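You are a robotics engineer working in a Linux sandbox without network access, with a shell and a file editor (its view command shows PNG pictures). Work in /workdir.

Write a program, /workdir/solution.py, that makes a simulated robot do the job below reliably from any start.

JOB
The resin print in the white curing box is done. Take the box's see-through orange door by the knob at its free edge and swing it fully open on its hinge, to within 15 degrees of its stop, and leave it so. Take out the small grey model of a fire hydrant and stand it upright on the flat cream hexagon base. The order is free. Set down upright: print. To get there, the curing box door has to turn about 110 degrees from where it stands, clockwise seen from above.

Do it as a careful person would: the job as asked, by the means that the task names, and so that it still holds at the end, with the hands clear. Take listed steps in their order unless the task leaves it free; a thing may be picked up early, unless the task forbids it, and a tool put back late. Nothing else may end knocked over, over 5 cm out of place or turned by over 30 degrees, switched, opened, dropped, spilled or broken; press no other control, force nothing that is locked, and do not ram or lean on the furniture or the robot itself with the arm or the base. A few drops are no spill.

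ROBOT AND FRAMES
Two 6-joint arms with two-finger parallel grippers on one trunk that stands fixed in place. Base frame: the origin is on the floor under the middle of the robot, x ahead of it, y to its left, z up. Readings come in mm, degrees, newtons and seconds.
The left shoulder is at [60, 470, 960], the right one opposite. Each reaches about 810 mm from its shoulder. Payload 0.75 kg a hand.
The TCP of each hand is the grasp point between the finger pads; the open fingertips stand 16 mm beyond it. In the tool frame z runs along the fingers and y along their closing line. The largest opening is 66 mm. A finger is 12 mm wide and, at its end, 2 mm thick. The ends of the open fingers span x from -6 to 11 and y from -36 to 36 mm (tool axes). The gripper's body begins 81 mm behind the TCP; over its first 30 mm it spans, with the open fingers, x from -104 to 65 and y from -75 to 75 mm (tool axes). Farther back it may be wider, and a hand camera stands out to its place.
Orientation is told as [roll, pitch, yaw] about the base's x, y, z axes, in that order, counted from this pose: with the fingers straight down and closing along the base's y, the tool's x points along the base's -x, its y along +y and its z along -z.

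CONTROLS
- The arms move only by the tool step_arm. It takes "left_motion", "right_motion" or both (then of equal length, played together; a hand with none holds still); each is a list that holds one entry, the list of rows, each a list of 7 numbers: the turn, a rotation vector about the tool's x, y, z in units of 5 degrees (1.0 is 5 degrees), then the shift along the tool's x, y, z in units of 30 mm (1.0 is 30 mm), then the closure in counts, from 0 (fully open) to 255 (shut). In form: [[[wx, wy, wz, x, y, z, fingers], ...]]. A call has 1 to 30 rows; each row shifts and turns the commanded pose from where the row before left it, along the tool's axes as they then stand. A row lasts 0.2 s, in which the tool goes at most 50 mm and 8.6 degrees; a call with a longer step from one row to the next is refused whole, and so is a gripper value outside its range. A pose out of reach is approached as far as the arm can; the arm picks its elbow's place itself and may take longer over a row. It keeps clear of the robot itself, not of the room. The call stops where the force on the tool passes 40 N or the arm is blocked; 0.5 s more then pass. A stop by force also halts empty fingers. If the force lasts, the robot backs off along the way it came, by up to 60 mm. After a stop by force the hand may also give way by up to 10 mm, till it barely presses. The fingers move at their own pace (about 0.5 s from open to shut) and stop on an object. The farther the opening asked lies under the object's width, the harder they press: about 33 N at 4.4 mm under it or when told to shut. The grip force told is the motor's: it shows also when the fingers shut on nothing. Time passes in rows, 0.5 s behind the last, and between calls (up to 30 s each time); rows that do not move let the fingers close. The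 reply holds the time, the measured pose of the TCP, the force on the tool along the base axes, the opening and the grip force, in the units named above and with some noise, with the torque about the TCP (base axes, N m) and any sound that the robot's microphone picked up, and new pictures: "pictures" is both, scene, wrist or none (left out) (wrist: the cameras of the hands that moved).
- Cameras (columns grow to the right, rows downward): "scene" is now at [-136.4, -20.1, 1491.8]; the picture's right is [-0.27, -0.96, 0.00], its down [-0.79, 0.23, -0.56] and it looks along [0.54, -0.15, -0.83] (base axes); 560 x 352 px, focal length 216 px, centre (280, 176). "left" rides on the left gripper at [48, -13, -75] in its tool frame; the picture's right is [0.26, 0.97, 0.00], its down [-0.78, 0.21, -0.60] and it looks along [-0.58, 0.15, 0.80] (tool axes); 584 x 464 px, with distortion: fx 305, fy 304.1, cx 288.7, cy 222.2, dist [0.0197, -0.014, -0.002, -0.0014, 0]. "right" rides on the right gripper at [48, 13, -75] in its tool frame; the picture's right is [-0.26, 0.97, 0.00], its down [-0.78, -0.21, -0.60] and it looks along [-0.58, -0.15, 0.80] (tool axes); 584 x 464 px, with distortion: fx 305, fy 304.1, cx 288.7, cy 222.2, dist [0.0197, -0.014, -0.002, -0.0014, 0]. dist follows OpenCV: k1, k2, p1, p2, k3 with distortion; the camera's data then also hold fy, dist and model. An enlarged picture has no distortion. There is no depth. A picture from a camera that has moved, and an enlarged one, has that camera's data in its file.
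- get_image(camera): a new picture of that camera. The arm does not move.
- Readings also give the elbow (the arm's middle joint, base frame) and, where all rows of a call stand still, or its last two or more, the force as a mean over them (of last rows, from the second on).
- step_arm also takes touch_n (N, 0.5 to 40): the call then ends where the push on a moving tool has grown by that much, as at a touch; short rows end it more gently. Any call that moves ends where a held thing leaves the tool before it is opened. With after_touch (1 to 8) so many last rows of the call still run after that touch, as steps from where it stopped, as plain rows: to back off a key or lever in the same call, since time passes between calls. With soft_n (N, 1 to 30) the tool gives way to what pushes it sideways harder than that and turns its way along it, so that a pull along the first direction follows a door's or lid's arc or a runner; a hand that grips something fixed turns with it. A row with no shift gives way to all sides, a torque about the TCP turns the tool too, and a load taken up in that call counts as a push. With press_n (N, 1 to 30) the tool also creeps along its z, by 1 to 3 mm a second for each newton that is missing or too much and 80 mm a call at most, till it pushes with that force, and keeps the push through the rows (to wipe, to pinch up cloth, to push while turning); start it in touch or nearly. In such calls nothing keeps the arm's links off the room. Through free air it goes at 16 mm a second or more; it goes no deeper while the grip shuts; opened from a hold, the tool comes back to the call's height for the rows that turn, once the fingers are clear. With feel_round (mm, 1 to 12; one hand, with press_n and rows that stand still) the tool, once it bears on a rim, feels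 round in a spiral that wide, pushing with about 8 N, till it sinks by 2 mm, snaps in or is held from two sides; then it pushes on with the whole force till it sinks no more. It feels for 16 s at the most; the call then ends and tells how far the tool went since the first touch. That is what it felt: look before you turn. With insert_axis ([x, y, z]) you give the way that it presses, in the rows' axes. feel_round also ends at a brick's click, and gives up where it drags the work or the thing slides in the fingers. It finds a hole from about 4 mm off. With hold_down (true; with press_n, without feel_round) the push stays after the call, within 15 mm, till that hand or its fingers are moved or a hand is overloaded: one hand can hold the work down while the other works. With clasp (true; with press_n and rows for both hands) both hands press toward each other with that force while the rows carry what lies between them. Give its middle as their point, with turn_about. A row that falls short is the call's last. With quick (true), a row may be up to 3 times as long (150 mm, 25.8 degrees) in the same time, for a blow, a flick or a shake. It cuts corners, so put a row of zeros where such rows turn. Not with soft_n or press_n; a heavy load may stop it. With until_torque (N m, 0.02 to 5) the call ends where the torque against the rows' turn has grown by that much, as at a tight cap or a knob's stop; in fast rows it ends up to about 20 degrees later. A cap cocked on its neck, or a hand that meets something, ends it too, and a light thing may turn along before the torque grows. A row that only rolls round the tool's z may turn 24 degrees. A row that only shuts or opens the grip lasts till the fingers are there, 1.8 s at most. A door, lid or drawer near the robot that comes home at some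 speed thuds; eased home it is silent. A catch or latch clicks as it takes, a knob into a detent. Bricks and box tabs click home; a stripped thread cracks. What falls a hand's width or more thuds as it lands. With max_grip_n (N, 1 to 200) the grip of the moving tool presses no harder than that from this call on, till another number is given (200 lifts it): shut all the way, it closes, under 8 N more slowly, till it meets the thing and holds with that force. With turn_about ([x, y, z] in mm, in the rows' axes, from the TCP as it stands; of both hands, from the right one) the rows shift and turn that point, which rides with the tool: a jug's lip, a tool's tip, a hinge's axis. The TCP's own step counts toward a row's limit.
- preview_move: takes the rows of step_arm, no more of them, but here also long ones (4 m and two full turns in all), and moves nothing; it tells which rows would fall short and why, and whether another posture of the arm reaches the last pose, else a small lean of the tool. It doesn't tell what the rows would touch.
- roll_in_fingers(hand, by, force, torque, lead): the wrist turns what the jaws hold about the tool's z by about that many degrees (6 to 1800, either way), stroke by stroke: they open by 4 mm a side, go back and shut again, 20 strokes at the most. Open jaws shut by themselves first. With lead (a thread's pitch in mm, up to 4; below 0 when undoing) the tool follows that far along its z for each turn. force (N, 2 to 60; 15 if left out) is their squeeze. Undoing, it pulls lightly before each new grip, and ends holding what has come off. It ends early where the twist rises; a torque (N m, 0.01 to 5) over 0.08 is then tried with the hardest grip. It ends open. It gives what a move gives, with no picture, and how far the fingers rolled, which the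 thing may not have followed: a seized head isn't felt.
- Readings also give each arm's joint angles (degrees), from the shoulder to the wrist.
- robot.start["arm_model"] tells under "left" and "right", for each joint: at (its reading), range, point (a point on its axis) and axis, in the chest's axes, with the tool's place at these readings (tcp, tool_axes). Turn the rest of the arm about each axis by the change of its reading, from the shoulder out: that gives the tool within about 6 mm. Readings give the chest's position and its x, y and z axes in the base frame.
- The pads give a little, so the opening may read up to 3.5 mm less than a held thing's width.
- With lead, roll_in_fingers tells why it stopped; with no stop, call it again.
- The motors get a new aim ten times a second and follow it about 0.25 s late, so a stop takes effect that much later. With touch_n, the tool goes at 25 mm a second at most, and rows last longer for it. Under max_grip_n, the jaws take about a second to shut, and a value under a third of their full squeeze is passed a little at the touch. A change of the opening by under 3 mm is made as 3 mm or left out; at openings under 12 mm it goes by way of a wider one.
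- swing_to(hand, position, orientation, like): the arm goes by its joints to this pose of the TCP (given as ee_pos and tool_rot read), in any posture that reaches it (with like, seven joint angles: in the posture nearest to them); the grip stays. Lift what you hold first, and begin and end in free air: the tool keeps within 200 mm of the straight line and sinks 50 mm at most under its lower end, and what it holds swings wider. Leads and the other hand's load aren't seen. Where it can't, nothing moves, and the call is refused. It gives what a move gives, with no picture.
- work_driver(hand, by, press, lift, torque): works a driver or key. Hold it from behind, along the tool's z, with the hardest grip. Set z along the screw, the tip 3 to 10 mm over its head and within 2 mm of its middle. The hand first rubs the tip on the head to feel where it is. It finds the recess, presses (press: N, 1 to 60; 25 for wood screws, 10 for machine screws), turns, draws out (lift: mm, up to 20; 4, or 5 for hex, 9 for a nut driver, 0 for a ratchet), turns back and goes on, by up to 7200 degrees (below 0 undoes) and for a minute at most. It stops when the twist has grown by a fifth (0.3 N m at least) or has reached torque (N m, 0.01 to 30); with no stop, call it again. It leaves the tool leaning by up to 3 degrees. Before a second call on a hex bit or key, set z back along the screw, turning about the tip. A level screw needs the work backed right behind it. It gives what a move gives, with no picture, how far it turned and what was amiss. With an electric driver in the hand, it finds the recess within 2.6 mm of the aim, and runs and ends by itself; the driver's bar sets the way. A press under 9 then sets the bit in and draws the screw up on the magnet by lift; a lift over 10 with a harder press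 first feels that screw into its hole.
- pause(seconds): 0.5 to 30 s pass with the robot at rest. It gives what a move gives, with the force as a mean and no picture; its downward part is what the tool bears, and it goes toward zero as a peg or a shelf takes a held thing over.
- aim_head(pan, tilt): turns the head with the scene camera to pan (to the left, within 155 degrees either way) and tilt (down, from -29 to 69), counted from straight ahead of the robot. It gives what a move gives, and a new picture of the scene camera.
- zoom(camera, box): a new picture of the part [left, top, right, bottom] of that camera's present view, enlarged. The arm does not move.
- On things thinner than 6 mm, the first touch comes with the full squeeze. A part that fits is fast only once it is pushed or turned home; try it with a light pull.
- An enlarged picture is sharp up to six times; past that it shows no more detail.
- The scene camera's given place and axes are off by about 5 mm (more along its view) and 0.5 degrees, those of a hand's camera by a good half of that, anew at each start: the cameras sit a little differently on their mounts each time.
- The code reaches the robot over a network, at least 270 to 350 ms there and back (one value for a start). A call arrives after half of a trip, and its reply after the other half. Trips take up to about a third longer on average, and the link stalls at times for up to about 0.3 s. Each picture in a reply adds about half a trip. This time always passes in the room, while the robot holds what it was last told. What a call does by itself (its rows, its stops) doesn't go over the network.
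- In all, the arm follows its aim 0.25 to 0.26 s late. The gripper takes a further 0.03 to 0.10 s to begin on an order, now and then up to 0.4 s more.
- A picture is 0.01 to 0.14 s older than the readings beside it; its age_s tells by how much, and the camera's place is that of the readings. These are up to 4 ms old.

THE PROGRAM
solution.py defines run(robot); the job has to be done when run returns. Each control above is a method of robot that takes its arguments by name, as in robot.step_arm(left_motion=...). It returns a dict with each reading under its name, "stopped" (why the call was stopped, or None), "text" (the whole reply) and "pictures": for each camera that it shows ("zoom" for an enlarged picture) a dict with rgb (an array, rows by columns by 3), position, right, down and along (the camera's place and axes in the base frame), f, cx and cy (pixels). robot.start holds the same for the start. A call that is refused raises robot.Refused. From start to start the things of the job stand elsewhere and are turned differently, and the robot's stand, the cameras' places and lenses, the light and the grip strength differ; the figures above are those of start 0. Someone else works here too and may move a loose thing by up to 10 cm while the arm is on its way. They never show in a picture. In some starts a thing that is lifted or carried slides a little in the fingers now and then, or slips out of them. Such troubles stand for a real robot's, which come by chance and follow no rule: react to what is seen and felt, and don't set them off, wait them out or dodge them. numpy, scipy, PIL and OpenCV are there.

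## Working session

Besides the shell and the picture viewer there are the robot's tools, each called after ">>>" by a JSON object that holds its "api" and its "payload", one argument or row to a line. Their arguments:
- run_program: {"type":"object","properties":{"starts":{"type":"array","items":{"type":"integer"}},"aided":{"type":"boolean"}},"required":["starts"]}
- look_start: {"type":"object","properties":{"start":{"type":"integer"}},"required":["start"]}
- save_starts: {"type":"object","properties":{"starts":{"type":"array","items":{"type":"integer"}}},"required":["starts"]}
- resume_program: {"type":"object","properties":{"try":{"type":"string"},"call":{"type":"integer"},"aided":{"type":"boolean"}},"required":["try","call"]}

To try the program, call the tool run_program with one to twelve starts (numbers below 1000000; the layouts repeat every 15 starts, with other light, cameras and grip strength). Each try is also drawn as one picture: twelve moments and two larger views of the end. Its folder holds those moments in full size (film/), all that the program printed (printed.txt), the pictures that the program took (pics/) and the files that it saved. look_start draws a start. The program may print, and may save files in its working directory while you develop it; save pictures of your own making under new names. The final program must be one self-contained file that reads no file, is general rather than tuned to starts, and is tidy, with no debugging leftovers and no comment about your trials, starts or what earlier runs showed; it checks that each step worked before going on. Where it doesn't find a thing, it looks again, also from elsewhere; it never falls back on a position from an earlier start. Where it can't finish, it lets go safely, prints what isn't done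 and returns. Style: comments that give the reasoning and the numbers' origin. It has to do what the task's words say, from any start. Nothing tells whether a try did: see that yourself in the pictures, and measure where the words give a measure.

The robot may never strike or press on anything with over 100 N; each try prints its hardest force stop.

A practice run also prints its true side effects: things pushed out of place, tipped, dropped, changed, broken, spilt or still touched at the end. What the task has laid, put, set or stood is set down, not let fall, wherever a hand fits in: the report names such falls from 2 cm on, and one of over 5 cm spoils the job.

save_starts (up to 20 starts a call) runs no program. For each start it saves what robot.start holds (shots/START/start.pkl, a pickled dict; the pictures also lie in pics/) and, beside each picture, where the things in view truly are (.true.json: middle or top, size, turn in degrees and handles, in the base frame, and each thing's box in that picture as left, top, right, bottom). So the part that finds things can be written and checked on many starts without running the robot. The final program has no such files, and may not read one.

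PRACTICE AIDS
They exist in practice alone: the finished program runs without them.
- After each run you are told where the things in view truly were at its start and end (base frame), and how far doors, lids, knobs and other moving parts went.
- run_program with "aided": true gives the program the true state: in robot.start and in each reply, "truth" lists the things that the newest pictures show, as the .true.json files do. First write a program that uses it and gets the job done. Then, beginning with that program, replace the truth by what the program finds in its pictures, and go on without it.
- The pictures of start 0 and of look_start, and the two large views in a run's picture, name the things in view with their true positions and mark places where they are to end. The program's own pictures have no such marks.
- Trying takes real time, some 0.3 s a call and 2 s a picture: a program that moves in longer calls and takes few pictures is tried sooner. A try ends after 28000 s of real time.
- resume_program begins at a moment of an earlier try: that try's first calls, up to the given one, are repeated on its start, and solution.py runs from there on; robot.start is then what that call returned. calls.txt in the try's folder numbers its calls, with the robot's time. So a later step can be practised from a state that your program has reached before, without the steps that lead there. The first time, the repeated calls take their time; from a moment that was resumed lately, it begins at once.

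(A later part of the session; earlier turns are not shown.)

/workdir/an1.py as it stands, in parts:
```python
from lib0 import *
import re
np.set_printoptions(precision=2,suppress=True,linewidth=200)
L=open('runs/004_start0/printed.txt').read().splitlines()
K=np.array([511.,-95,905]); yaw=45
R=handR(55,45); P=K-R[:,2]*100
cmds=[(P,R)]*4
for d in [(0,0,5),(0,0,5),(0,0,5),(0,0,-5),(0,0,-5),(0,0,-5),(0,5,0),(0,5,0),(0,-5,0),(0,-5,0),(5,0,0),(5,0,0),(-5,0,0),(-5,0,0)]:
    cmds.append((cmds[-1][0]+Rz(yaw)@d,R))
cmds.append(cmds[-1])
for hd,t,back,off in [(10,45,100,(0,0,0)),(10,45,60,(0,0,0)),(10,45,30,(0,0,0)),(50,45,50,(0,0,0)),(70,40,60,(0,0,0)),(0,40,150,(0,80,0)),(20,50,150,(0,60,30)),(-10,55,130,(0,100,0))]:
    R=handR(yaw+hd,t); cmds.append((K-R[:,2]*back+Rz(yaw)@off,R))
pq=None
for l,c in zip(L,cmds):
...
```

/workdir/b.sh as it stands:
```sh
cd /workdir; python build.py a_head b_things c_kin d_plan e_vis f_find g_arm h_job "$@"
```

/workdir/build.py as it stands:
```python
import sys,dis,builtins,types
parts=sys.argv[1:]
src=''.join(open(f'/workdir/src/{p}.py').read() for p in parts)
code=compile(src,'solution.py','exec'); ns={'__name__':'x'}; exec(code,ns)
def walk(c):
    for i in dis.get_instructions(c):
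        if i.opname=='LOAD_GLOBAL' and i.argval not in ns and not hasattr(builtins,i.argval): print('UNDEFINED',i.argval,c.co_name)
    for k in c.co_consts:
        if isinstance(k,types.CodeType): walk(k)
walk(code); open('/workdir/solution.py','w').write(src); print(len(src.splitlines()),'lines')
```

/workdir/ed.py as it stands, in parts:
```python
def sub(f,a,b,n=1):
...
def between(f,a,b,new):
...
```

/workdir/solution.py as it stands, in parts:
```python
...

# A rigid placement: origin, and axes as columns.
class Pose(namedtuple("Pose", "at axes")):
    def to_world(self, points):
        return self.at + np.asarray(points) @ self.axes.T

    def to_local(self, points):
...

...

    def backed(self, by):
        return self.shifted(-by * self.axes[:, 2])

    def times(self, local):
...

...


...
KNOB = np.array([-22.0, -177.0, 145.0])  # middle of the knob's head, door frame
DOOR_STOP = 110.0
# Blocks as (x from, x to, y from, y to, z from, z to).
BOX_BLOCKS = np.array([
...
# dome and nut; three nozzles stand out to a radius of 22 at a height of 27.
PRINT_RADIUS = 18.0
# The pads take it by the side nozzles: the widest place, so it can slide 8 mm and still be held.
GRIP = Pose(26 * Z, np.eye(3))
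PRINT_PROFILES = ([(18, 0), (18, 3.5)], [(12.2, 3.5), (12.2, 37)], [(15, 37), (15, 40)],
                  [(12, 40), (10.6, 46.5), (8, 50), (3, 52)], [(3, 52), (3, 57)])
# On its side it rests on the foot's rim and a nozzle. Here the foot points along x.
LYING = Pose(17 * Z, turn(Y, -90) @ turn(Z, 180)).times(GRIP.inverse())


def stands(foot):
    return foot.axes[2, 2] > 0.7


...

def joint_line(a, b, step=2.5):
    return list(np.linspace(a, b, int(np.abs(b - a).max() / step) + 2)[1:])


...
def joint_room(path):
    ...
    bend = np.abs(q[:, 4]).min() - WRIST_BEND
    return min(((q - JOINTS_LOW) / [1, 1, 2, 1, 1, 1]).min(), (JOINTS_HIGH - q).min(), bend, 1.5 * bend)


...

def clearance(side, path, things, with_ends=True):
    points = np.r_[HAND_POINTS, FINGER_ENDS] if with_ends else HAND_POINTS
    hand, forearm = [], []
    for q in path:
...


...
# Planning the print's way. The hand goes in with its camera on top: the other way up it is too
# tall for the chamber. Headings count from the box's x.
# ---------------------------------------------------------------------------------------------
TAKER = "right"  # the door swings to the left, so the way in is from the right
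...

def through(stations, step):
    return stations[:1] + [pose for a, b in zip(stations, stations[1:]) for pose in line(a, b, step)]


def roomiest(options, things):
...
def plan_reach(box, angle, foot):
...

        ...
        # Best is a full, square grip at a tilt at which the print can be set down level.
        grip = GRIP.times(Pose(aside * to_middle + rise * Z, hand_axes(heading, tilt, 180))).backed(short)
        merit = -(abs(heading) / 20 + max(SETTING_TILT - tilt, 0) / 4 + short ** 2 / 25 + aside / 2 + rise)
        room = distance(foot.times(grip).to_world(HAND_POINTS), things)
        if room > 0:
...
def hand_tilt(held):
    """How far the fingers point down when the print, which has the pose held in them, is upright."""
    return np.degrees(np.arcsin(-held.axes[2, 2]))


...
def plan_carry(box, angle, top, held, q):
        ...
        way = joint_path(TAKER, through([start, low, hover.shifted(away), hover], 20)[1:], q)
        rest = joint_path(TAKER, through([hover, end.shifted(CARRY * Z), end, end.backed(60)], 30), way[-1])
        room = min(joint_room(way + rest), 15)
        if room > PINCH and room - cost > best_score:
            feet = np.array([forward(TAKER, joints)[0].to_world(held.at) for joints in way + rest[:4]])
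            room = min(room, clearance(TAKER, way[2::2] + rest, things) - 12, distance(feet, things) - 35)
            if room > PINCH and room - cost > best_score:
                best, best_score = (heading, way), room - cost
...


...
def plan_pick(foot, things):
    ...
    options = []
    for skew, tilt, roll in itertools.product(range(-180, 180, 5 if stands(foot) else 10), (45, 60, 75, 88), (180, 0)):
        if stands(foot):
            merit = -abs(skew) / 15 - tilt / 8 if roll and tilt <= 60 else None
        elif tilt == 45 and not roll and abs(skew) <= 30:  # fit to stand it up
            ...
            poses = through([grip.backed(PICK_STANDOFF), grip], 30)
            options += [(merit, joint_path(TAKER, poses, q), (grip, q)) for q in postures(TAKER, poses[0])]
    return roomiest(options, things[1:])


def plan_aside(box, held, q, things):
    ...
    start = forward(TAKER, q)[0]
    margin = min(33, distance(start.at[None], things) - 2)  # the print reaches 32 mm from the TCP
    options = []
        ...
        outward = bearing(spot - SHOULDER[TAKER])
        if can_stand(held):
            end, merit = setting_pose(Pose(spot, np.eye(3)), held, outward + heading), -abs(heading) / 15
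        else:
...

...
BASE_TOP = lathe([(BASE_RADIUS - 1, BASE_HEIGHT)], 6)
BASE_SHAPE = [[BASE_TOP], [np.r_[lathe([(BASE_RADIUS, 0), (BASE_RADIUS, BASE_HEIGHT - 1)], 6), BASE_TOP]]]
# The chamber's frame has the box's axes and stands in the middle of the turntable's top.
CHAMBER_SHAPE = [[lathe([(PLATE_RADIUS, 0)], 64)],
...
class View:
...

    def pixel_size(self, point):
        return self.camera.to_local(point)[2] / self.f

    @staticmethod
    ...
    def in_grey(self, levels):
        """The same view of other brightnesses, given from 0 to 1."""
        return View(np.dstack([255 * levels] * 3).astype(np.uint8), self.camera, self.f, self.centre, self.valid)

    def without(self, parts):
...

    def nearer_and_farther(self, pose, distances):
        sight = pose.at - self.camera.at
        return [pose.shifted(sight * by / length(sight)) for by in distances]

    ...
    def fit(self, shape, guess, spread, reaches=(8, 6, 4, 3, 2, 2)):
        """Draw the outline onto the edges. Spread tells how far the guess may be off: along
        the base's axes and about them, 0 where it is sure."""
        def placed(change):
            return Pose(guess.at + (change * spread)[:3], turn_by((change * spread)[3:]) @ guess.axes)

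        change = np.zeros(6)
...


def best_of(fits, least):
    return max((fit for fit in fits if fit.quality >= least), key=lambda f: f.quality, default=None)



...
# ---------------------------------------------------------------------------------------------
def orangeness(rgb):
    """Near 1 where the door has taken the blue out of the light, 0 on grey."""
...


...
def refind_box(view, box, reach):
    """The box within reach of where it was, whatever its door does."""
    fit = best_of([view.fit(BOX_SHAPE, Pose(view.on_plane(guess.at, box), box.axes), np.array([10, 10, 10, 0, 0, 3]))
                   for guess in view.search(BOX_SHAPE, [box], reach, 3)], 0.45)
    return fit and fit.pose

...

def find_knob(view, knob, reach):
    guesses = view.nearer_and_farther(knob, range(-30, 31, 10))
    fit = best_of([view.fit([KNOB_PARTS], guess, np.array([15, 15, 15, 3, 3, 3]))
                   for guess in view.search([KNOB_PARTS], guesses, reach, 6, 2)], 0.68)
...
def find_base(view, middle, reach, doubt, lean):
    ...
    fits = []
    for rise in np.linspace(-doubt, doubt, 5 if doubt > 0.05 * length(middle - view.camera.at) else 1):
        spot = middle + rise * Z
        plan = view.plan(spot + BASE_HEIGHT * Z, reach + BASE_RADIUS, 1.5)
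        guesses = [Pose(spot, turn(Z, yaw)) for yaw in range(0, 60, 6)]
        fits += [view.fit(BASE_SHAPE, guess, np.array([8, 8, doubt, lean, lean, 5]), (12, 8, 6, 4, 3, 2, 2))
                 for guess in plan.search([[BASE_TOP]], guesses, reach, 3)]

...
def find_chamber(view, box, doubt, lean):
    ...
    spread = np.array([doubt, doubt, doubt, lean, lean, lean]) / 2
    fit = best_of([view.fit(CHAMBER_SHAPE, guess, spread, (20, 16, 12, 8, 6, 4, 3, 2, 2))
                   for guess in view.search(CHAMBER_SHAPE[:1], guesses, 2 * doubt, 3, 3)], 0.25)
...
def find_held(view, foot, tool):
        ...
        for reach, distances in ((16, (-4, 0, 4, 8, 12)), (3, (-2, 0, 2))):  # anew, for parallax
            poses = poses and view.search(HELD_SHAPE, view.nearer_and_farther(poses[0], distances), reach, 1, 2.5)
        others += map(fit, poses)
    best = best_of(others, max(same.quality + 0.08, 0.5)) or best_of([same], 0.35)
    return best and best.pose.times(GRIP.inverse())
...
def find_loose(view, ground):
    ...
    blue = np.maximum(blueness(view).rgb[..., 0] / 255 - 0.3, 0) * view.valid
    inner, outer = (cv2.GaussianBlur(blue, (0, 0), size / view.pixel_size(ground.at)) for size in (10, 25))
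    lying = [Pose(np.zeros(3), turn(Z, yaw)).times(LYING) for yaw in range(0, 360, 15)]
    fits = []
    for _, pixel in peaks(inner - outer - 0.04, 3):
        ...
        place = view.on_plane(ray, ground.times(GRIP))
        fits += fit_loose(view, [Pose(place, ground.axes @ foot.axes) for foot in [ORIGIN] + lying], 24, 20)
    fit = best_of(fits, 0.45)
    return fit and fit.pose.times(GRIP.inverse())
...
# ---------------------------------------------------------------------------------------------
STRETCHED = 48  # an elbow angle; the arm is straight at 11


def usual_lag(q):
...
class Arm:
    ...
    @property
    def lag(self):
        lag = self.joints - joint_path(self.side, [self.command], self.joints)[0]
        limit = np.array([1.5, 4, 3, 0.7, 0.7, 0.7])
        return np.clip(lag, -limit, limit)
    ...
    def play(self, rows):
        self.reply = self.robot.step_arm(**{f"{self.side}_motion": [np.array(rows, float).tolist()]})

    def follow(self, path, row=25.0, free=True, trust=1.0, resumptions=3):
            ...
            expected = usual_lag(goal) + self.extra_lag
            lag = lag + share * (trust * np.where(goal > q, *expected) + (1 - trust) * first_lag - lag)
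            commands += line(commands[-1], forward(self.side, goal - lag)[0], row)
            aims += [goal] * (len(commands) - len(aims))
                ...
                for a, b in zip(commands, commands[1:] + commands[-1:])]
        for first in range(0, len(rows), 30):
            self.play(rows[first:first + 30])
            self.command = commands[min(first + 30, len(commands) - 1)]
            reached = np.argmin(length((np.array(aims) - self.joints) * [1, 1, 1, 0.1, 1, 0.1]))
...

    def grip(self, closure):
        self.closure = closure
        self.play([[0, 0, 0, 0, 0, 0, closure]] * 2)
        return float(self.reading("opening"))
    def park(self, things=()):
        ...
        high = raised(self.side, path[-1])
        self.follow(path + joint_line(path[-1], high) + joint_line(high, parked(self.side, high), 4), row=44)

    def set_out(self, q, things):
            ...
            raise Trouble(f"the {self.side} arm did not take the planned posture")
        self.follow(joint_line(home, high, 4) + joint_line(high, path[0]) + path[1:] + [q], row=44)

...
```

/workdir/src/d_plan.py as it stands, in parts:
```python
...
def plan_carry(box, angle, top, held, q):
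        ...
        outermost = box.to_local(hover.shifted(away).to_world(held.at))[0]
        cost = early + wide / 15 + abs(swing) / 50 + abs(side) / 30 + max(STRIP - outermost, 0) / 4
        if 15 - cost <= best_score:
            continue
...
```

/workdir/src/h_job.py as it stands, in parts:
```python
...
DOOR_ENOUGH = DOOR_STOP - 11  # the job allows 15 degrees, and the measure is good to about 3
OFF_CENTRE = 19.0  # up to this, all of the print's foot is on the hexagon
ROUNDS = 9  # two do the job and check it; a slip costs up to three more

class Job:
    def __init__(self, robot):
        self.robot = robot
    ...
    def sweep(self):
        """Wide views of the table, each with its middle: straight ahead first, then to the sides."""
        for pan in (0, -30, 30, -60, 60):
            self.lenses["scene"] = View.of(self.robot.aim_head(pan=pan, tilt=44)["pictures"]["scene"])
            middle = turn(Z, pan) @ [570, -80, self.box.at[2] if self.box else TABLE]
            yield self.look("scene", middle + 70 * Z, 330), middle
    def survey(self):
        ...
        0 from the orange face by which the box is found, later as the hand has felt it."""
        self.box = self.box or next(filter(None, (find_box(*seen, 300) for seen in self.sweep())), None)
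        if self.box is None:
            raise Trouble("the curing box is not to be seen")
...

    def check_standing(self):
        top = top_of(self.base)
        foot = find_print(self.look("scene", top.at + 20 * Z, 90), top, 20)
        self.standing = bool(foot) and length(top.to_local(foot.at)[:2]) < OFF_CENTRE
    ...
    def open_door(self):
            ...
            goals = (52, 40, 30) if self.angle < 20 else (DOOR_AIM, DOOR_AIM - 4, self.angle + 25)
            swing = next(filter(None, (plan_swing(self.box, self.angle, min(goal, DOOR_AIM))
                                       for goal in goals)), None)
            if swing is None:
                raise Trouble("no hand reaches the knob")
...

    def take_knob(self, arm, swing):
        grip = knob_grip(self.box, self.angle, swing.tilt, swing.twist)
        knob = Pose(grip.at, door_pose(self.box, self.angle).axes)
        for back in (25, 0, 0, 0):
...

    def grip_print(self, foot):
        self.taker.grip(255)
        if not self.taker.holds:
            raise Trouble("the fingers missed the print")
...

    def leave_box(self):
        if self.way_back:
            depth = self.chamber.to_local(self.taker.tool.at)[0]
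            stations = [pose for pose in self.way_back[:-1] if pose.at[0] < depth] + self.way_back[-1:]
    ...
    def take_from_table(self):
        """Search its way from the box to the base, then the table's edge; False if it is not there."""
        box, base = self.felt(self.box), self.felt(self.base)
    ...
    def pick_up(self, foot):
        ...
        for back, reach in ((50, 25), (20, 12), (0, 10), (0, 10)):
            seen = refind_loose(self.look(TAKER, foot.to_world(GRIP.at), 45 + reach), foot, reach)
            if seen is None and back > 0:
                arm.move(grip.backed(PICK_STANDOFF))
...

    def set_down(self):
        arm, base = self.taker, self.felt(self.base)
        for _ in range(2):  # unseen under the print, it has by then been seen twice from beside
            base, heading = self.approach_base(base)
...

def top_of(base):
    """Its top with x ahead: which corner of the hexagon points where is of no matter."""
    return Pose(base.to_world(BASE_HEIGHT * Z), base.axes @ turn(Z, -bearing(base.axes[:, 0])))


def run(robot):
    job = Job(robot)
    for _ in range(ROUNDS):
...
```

```bash
cd /workdir && for r in runs/0*; do if grep -q "not where it stood" $r/dev.txt 2>/dev/null; then echo "$r: $(grep 'TRUE hydrant' $r/dev.txt | awk -F'] ' '{print $2}' | head -2 | tr '\n' ' ') yaw $(grep -m1 'TRUE curing' $r/dev.txt | awk '{print $NF}')"; fi; done; cat > /tmp/cov.py <<'E'
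from lib import *
for k in map(int,sys.argv[1].split(',')):
    box=lbox(k); print('layout',k,LAYOUTS[k])
    for x in (50,35,20,0,-25,-50):
        row=''
        for y in (54,40,20,0,-20,-40,-54):
            if np.hypot(x,y)>58: row+='   '; continue
            foot=Pose(box.to_world([x,y,PLATE]),box.axes); r=plan_reach(box,104,foot)
            row+=' ok' if r else ' --'
        print(f'{x:4d}',row,flush=True)
E
(PYTHONPATH=. timeout 550 python /tmp/cov.py 0,1,2,4 > tmp/c1.txt & PYTHONPATH=. timeout 550 python /tmp/cov.py 6,7,10,11 > tmp/c2.txt; wait); paste tmp/c1.txt tmp/c2.txt
```

```text
runs/018_start3: [-49.5   1.4  91.  [-26.9 -14.1  91.   yaw 45.0
runs/018_start5: [-50.2   1.6  91.  [12.7 -4.5 91.   yaw 45.0
runs/018_start7: [-49.5   2.8  91.  [13.4 -3.5 91.   yaw 45.0
runs/019_start0: [-49.5   2.3  91.  [ 6.4  0.6 91.   yaw 45.0
runs/020_start2: [-50.   2.  91. [  0. -38.  91.  yaw 0.0
runs/021_start7: [-50.2   2.1  91.  [-48.8  -2.1  92.   yaw 45.0
runs/022_start11: [-50.    2.1  91.  [19.1 -7.7 91.   yaw 0.0
runs/022_start7: [-50.2   2.1  91.  [17.7  4.9 91.   yaw 45.0
runs/023_start15: [-50.2   2.1  91.  [ 9.9 24.  91.   yaw 45.0
runs/023_start24: [-49.5   2.8  91.  [  6.4 -37.5  91.   yaw 45.0
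runs/023_start27: [-49.5   1.4  91.  [27.6 10.6 91.   yaw 45.0
runs/023_start29: [-50.2   2.1  91.  [  2.1 -38.9  91.   yaw 45.0Traceback (most recent call last):
Traceback (most recent call last):
  File "/tmp/cov.py", line 1, in <module>
    from lib import *
  File "/workdir/lib.py", line 2, in <module>
    from showlog import load,label
  File "/workdir/showlog.py", line 1, in <module>
    import sys,pickle,glob,cv2,numpy as np
  File "/tmp/cov.py", line 1, in <module>
    from lib import *
  File "/workdir/lib.py", line 2, in <module>
    from showlog import load,label
ModuleNotFoundError: No module named 'cv2'
  File "/workdir/showlog.py", line 1, in <module>
    import sys,pickle,glob,cv2,numpy as np
ModuleNotFoundError: No module named 'cv2'
```

```bash
cd /workdir && echo $PYTHONPATH; cp /tmp/cov.py t19.py; (timeout 550 python t19.py 0,1,2,4 > tmp/c1.txt & timeout 550 python t19.py 6,7,10,11 > tmp/c2.txt; wait); paste tmp/c1.txt tmp/c2.txt
```

```text
layout 0 (544, 49, 45)	layout 6 (570, -100, 0)
  50        -- -- --      	  50        ok ok ok      
  35     ok ok ok ok ok   	  35     ok ok ok ok ok   
  20  ok ok ok ok ok ok ok	  20  ok ok ok ok ok ok ok
   0  ok ok ok ok ok ok ok	   0  ok ok ok ok ok ok ok
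 -25     ok ok ok ok ok   	 -25     ok ok ok ok ok   
 -50        ok ok ok      	 -50        ok ok ok      
layout 1 (580, 14, 45)	layout 7 (615, 49, 45)
  50        -- -- --      	  50        -- -- --      
  35     ok ok ok ok ok   	  35     -- -- -- -- --   
  20  ok ok ok ok ok ok ok	  20  -- -- ok ok ok -- --
   0  ok ok ok ok ok ok ok	   0  ok ok ok ok ok ok ok
 -25     ok ok ok ok ok   	 -25     ok ok ok ok ok   
 -50        ok ok ok      	 -50        ok ok ok      
layout 2 (570, 0, 0)	layout 10 (544, 120, 45)
  50        ok ok ok      	  50        -- -- --      
  35     ok ok ok ok --   	  35     -- -- -- -- --   
  20  ok ok ok ok ok -- --	  20  -- -- ok ok ok -- --
   0  ok ok ok ok ok ok --	   0  ok ok ok ok ok ok ok
 -25     ok ok ok ok ok   	 -25     ok ok ok ok ok   
 -50        ok ok ok      	 -50        ok ok ok      
layout 4 (509, 84, 45)	layout 11 (620, -50, 0)
  50        -- -- --      	  50        -- ok ok      
  35     ok ok ok ok ok   	  35     ok ok ok ok --   
  20  ok ok ok ok ok ok ok	  20  ok ok ok ok ok ok --
   0  ok ok ok ok ok ok ok	   0  ok ok ok ok ok ok ok
 -25     ok ok ok ok ok   	 -25     ok ok ok ok ok   
 -50        ok ok ok      	 -50        ok ok ok      
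```

```bash
cd /workdir && cp -r src tmp/src_023 && sh b.sh && awk 'length>100{print FILENAME":"FNR": "length}' src/[a-h]_*.py; python - <<'E'
import ast,re,collections
s=open('/workdir/solution.py').read(); t=ast.parse(s)
names=set()
for n in ast.walk(t):
    if isinstance(n,(ast.FunctionDef,ast.ClassDef)): names.add(n.name)
    if isinstance(n,ast.Name) and isinstance(n.ctx,ast.Store): names.add(n.id)
    if isinstance(n,ast.arg): names.add(n.arg)
    if isinstance(n,ast.Attribute) and isinstance(n.ctx,ast.Store): names.add(n.attr)
code=re.sub(r'#.*','',s)
print([n for n in names if len(re.findall(r'\b'+n+r'\b',code))<2])
E
python -m pyflakes solution.py 2>&1 | head; python -m pycodestyle --max-line-length=100 solution.py 2>&1 | head -3; cat ed.py
```

```text
1450 lines
src/c_kin.py:95: 104
src/d_plan.py:70: 101
src/d_plan.py:119: 106
src/d_plan.py:120: 107
src/d_plan.py:151: 101
src/d_plan.py:195: 108
src/d_plan.py:198: 103
src/d_plan.py:199: 106
src/d_plan.py:218: 119
src/d_plan.py:228: 107
src/d_plan.py:242: 105
src/d_plan.py:246: 106
src/d_plan.py:251: 103
src/e_vis.py:25: 106
src/e_vis.py:108: 113
src/e_vis.py:190: 102
src/f_find.py:31: 117
src/f_find.py:56: 103
src/f_find.py:60: 108
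src/f_find.py:105: 114
src/f_find.py:131: 107
src/f_find.py:137: 108
src/g_arm.py:61: 101
src/g_arm.py:72: 103
src/g_arm.py:130: 109
src/h_job.py:84: 101
src/h_job.py:86: 102
src/h_job.py:93: 104
src/h_job.py:254: 103
src/h_job.py:271: 103
['run', 'PRINT_RADIUS']
python3.13: No module named pyflakes
python3.13: No module named pycodestyle
def sub(f,a,b,n=1):
    f='/workdir/src/'+f+'.py'; s=open(f).read(); assert s.count(a)>=1,(f,a); open(f,'w').write(s.replace(a,b,n))
def between(f,a,b,new):
    f='/workdir/src/'+f+'.py'; s=open(f).read(); i=s.index(a); j=s.index(b,i) if b else len(s); open(f,'w').write(s[:i]+new+s[j:])
```

```bash
cd /workdir && cp solution.py tmp/before_tidy.py && cat > /tmp/e.py <<'E'
from ed import *
# ---- things
sub('b_things','''PRINT_RADIUS = 18.0
# The pads take it by the side nozzles: the widest place, so it can slide 8 mm and still be held.
GRIP = Pose(26 * Z, np.eye(3))
PRINT_PROFILES = ([(18, 0), (18, 3.5)], [(12.2, 3.5), (12.2, 37)], [(15, 37), (15, 40)],
                  [(12, 40), (10.6, 46.5), (8, 50), (3, 52)], [(3, 52), (3, 57)])
''','''PRINT_PROFILES = ([(18, 0), (18, 3.5)], [(12.2, 3.5), (12.2, 37)], [(15, 37), (15, 40)],
                  [(12, 40), (10.6, 46.5), (8, 50), (3, 52)], [(3, 52), (3, 57)])
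# The pads take it by the side nozzles: the widest place, so it can slide 8 mm and still be held.
GRIP = Pose(26 * Z, np.eye(3))
''')
sub('b_things','DOOR_STOP = 110.0\n','DOOR_STOP = 110.0  # from shut, as the job tells\n')
sub('b_things','''def stands(foot):
    return''','''def stands(foot):
    """Nearer to upright than to lying."""
    return''')
sub('a_head','''# A rigid placement: origin, and axes as columns.
class Pose(namedtuple("Pose", "at axes")):
''','''class Pose(namedtuple("Pose", "at axes")):
    """A rigid placement: origin, and axes as columns."""

''')
sub('a_head','''    def backed(self, by):
''','''    def backed(self, by):
        """Drawn back along its own z: for a tool, along the fingers."""
''')
# ---- kinematics
sub('c_kin','''    return min(((q - JOINTS_LOW) / [1, 1, 2, 1, 1, 1]).min(), (JOINTS_HIGH - q).min(), bend, 1.5 * bend)
''','''    over_low = (q - JOINTS_LOW) / [1, 1, 2, 1, 1, 1]
    return min(over_low.min(), (JOINTS_HIGH - q).min(), bend, 1.5 * bend)
''')
sub('c_kin','''def joint_line(a, b, step=2.5):
''','''def joint_line(a, b, step=2.5):
    """The same between two sets of joints; 2.5 degrees are about 25 mm on a long arm."""
''')
sub('c_kin','''def clearance(side, path, things, with_ends=True):
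''','''def clearance(side, path, things, with_ends=True):
    """The least distance of hand, wrist and forearm from the things along a path of joints."""
''')
# ---- planning
sub('d_plan','''def through(stations, step):
    return stations[:1] + [pose for a, b in zip(stations, stations[1:]) for pose in line(a, b, step)]
''','''def through(stations, step):
    """Poses on straight lines through the stations, with the first."""
    return stations[:1] + [pose for leg in zip(stations, stations[1:]) for pose in line(*leg, step)]
''')
sub('d_plan','''# tall for the chamber. Headings count from the box's x.
''','''# tall for the chamber. Headings count from the box's x. Plans are scored in room: a millimetre
# of clearance counts as a degree of joint range, and what else matters is weighed against that.
''')
sub('d_plan','''        grip = GRIP.times(Pose(aside * to_middle + rise * Z, hand_axes(heading, tilt, 180))).backed(short)
        merit = -(abs(heading) / 20 + max(SETTING_TILT - tilt, 0) / 4 + short ** 2 / 25 + aside / 2 + rise)
''','''        place = GRIP.at + aside * to_middle + rise * Z
        grip = Pose(place, hand_axes(heading, tilt, 180)).backed(short)
        merit = -(abs(heading) / 20 + max(SETTING_TILT - tilt, 0) / 4
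                  + short ** 2 / 25 + aside / 2 + rise)
''')
sub('d_plan','''    """How far the fingers point down when the print, which has the pose held in them, is upright."""''',
 '''    """How far the fingers point down when the print, with the pose held in them, is upright."""''')
sub('d_plan','''        cost = early + wide / 15 + abs(swing) / 50 + abs(side) / 30 + max(STRIP - outermost, 0) / 4
''','''        cost = early + wide / 15 + abs(swing) / 50 + abs(side) / 30 + max(STRIP - outermost, 0) / 4
''')
sub('d_plan','''        rest = joint_path(TAKER, through([hover, end.shifted(CARRY * Z), end, end.backed(60)], 30), way[-1])
''','''        setting = through([hover, end.shifted(CARRY * Z), end, end.backed(60)], 30)
        rest = joint_path(TAKER, setting, way[-1])
''')
sub('d_plan','''            feet = np.array([forward(TAKER, joints)[0].to_world(held.at) for joints in way + rest[:4]])
            room = min(room, clearance(TAKER, way[2::2] + rest, things) - 12, distance(feet, things) - 35)
''','''            feet = [forward(TAKER, joints)[0].to_world(held.at) for joints in way + rest[:4]]
            room = min(room, clearance(TAKER, way[2::2] + rest, things) - 12,
                       distance(feet, things) - 35)
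''')
sub('d_plan','''    for skew, tilt, roll in itertools.product(range(-180, 180, 5 if stands(foot) else 10), (45, 60, 75, 88), (180, 0)):
''','''    for skew, tilt, roll in itertools.product(
            range(-180, 180, 5 if stands(foot) else 10), (45, 60, 75, 88), (180, 0)):
''')
sub('d_plan','''            options += [(merit, joint_path(TAKER, poses, q), (grip, q)) for q in postures(TAKER, poses[0])]
''','''            options += [(merit, joint_path(TAKER, poses, q), (grip, q))
                        for q in postures(TAKER, poses[0])]
''')
between('d_plan','''        if can_stand(held):
            end, merit = setting_pose(Pose(spot''',None,'''        if distance([spot], things[1:]) <= 45:
            continue
        if can_stand(held):
            end = setting_pose(Pose(spot, np.eye(3)), held, outward + heading)
            merit = -abs(heading) / 15
        else:
            end = resting_pose(spot, turn(Z, heading) @ start.axes, held)
            merit = -abs(wrap(bearing(-end.times(held).axes[:, 2]) - outward)) / 8
        for goal in postures(TAKER, end.shifted(35 * Z)):
            way = joint_line(q, goal, 4)
            places = np.array([forward(TAKER, joints)[0].at for joints in way])
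            if distance(places, things) > margin:
                detour = length(np.diff(places, axis=0)).sum() / 40
                path = way[::2] + joint_path(TAKER, [end], goal)
                options.append((merit - detour, path, (end, way)))
    return roomiest(options, things[1:])
''')
sub('d_plan','distance(start.at[None], things)','distance([start.at], things)')
# ---- seeing
sub('e_vis','''BASE_SHAPE = [[BASE_TOP], [np.r_[lathe([(BASE_RADIUS, 0), (BASE_RADIUS, BASE_HEIGHT - 1)], 6), BASE_TOP]]]
''','''BASE_SIDES = lathe([(BASE_RADIUS, 0), (BASE_RADIUS, BASE_HEIGHT - 1)], 6)
BASE_SHAPE = [[BASE_TOP], [np.r_[BASE_SIDES, BASE_TOP]]]
''')
sub('e_vis','''        return View(np.dstack([255 * levels] * 3).astype(np.uint8), self.camera, self.f, self.centre, self.valid)
''','''        grey = np.dstack([255 * levels] * 3).astype(np.uint8)
        return View(grey, self.camera, self.f, self.centre, self.valid)
''')
sub('e_vis','''            return Pose(guess.at + (change * spread)[:3], turn_by((change * spread)[3:]) @ guess.axes)
''','''            shift, spin = np.split(change * spread, 2)
            return Pose(guess.at + shift, turn_by(spin) @ guess.axes)
''')
sub('e_vis','''        the base's axes and about them, 0 where it is sure."""''','''        the base frame's axes and about them, 0 where it is sure. Edges are sought ever closer
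        by, within reaches of pixels."""''')
sub('e_vis','''    def pixel_size(self, point):
''','''    def pixel_size(self, point):
        """The millimetres that a pixel spans at a point."""
''')
sub('e_vis','''    def nearer_and_farther(self, pose, distances):
''','''    def nearer_and_farther(self, pose, distances):
        """The pose at several places on its line of sight."""
''')
sub('e_vis','''def best_of(fits, least):
''','''def best_of(fits, least):
    """The best fit of at least this quality, or None. Each finder asks for a quality between what
    clutter gives and what its thing gives, which is the less the more of its outline is hidden."""
''')
# ---- finding
sub('f_find','''    fit = best_of([view.fit(BOX_SHAPE, Pose(view.on_plane(guess.at, box), box.axes), np.array([10, 10, 10, 0, 0, 3]))
''','''    fit = best_of([view.fit(BOX_SHAPE, Pose(view.on_plane(guess.at, box), box.axes),
                            np.array([10, 10, 10, 0, 0, 3]))
''')
sub('f_find','''def find_knob(view, knob, reach):
''','''def find_knob(view, knob, reach):
    """The knob within reach of where the hand expects it; its size tells its distance."""
''')
sub('f_find','''    for rise in np.linspace(-doubt, doubt, 5 if doubt > 0.05 * length(middle - view.camera.at) else 1):
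''','''    # One height serves where the doubt changes the hexagon's size by under a twentieth.
    heights = 5 if doubt > 0.05 * length(middle - view.camera.at) else 1
    for rise in np.linspace(-doubt, doubt, heights):
''')
sub('f_find','''        fits += [view.fit(BASE_SHAPE, guess, np.array([8, 8, doubt, lean, lean, 5]), (12, 8, 6, 4, 3, 2, 2))
''','''        fits += [view.fit(BASE_SHAPE, guess, np.array([8, 8, doubt, lean, lean, 5]), FAR_REACHES)
''')
sub('f_find','(20, 16, 12, 8, 6, 4, 3, 2, 2)','(20, 16, *FAR_REACHES)')
sub('f_find','(12, 8, 6, 4, 3, 2, 2)','FAR_REACHES',5)
sub('f_find','''def orangeness(rgb):''','''FAR_REACHES = (12, 8, 6, 4, 3, 2, 2)  # for close views, in which a small error is many pixels


def orangeness(rgb):''')
sub('f_find','''            poses = poses and view.search(HELD_SHAPE, view.nearer_and_farther(poses[0], distances), reach, 1, 2.5)
''','''            poses = poses and view.search(
                HELD_SHAPE, view.nearer_and_farther(poses[0], distances), reach, 1, 2.5)
''')
sub('f_find','''    inner, outer = (cv2.GaussianBlur(blue, (0, 0), size / view.pixel_size(ground.at)) for size in (10, 25))
''','''    inner, outer = (cv2.GaussianBlur(blue, (0, 0), size / view.pixel_size(ground.at))
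                    for size in (10, 25))
''')
sub('f_find','''        fits += fit_loose(view, [Pose(place, ground.axes @ foot.axes) for foot in [ORIGIN] + lying], 24, 20)
''','''        middles = [Pose(place, ground.axes @ foot.axes) for foot in [ORIGIN] + lying]
        fits += fit_loose(view, middles, 24, 20)
''')
# ---- arm
sub('g_arm','''        self.reply = self.robot.step_arm(**{f"{self.side}_motion": [np.array(rows, float).tolist()]})
''','''        motion = [np.array(rows, float).tolist()]
        self.reply = self.robot.step_arm(**{f"{self.side}_motion": motion})
''')
sub('g_arm','''            lag = lag + share * (trust * np.where(goal > q, *expected) + (1 - trust) * first_lag - lag)
''','''            full_lag = trust * np.where(goal > q, *expected) + (1 - trust) * first_lag
            lag = lag + share * (full_lag - lag)
''')
sub('g_arm','''        self.follow(path + joint_line(path[-1], high) + joint_line(high, parked(self.side, high), 4), row=44)
''','''        home = parked(self.side, high)
        self.follow(path + joint_line(path[-1], high) + joint_line(high, home, 4), row=FAST)
''')
sub('g_arm','''path[1:] + [q], row=44)''','''path[1:] + [q], row=FAST)''')
sub('g_arm','''        self.follow(joint_line(home, high, 4) + joint_line(high, path[0]) + path[1:] + [q], row=FAST)''',
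'''        down = joint_line(home, high, 4) + joint_line(high, path[0])
        self.follow(down + path[1:] + [q], row=FAST)''')
sub('g_arm','''STRETCHED = 48  # an elbow angle; the arm is straight at 11
''','''STRETCHED = 48  # an elbow angle; the arm is straight at 11
FAST = 44  # a row's length in free air: under the 50 mm and, at 5.5 mm each, 8.6 degrees allowed
''')
sub('g_arm','''    def lag(self):
''','''    def lag(self):
        """Reading less command of each joint, cut to what friction and sag can account for."""
''')
sub('g_arm','''    def grip(self, closure):
''','''    def grip(self, closure):
        """Shut (255) or open (0) the fingers; gives their opening."""
''')
# ---- job
sub('h_job','''            self.lenses["scene"] = View.of(self.robot.aim_head(pan=pan, tilt=44)["pictures"]["scene"])
''','''            reply = self.robot.aim_head(pan=pan, tilt=44)
            self.lenses["scene"] = View.of(reply["pictures"]["scene"])
''')
sub('h_job','''        """Wide views of the table, each with its middle: straight ahead first, then to the sides."""''',
'''        """Wide views of the table, each with its middle, which lies amid what the arms reach:
        straight ahead first, then to the sides."""''')
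sub('h_job','''        self.box = self.box or next(filter(None, (find_box(*seen, 300) for seen in self.sweep())), None)
''','''        self.box = self.box or first(find_box(view, middle, 300) for view, middle in self.sweep())
''')
sub('h_job','''            swing = next(filter(None, (plan_swing(self.box, self.angle, min(goal, DOOR_AIM))
                                       for goal in goals)), None)
''','''            swing = first(plan_swing(self.box, self.angle, min(goal, DOOR_AIM)) for goal in goals)
''')
sub('h_job','''class Job:
''','''def first(results):
    """The first of them that is not None, or None."""
    return next(filter(None, results), None)


def top_of(base):
    """Its top with x ahead: which corner of the hexagon points where is of no matter."""
    return Pose(base.to_world(BASE_HEIGHT * Z), base.axes @ turn(Z, -bearing(base.axes[:, 0])))


class Job:
    """What is known of the things, and the steps of the job."""

''')
s=open('/workdir/src/h_job.py').read()
old='''def top_of(base):
    """Its top with x ahead: which corner of the hexagon points where is of no matter."""
    return Pose(base.to_world(BASE_HEIGHT * Z), base.axes @ turn(Z, -bearing(base.axes[:, 0])))


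def run(robot):
'''
sub('h_job',old,'def run(robot):\n')
sub('g_arm','''        for first in range(0, len(rows), 30):
            self.play(rows[first:first + 30])
            self.command = commands[min(first + 30, len(commands) - 1)]''','''        for done in range(0, len(rows), 30):  # a call takes 30 rows
            self.play(rows[done:done + 30])
            self.command = commands[min(done + 30, len(commands) - 1)]''')
sub('h_job','''        """Search its way from the box to the base, then the table's edge; False if it is not there."""''',
'''        """Search from the box to the base, then nearer the table's edge; False if it isn't there."""''')
sub('h_job','''            seen = refind_loose(self.look(TAKER, foot.to_world(GRIP.at), 45 + reach), foot, reach)
''','''            seen = refind_loose(self.look(TAKER, foot.to_world(GRIP.at), 45 + reach), foot, reach)
''')
sub('h_job','''    def check_standing(self):
''','''    def check_standing(self):
        """Whether the head sees the print upright and wholly on the base."""
''')
sub('h_job','''    def take_knob(self, arm, swing):
''','''    def take_knob(self, arm, swing):
        """Towards it with a look before each step, till it lies between the pads; then grip."""
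''')
sub('h_job','''    def grip_print(self, foot):
''','''    def grip_print(self, foot):
        """The print is hard resin and takes the full squeeze."""
''')
sub('h_job','''    def leave_box(self):
''','''    def leave_box(self):
        """Back along the stations that the hand has passed on its way in."""
''')
sub('h_job','''    def set_down(self):
''','''    def set_down(self):
        """Over the base, a last look from 14 mm up, and down."""
''')
sub('h_job','''OFF_CENTRE = 19.0  # up to this, all of the print's foot is on the hexagon''',
'''OFF_CENTRE = 19.0  # up to this its foot, 36 wide, is all on the hexagon, 73 across the flats''')
# the build keeps two blank lines between parts and no more anywhere
sub('../build','''src=''.join(open(f'/workdir/src/{p}.py').read() for p in parts)''',
'''import re
src='\\n\\n\\n'.join(open(f'/workdir/src/{p}.py').read().strip('\\n') for p in parts)+'\\n'
src=re.sub(r'\\n{4,}','\\n\\n\\n',src)''')
E
python /tmp/e.py && sh b.sh && awk 'length>100{print FILENAME":"FNR": "length": "$0}' src/[a-h]_*.py
```

```text
1505 lines
src/h_job.py:271: 103:             stations = [pose for pose in self.way_back[:-1] if pose.at[0] < depth] + self.way_back[-1:]
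src/h_job.py:288: 101:         """Search from the box to the base, then nearer the table's edge; False if it isn't there."""
```

```bash
cd /workdir && cat > /tmp/e.py <<'E'
from ed import *
sub('h_job','''            stations = [pose for pose in self.way_back[:-1] if pose.at[0] < depth] + self.way_back[-1:]
            self.taker.move(*map(self.chamber.times, stations), step=8.0)
''','''            *inside, outside = self.way_back
            stations = [pose for pose in inside if pose.at[0] < depth] + [outside]
            self.taker.move(*map(self.chamber.times, stations), step=8.0)
''')
sub('h_job','''"""Search from the box to the base, then nearer the table's edge; False if it isn't there."""''',
'''"""Search from the box to the base, then nearer the table's edge; False if not found."""''')
E
python /tmp/e.py && sh b.sh && awk 'length>100{print FILENAME":"FNR": "length": "$0}' solution.py; diff tmp/before_tidy.py solution.py | grep -c '^[<>]'; grep -nE "open\(|pickle|truth|import " solution.py; cp solution.py tmp/final_a.py
```

```text
1506 lines
168
8:import contextlib
9:import itertools
10:from collections import namedtuple
12:import cv2
13:import numpy as np
14:from scipy.ndimage import map_coordinates
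15:from scipy.spatial.transform import Rotation
```

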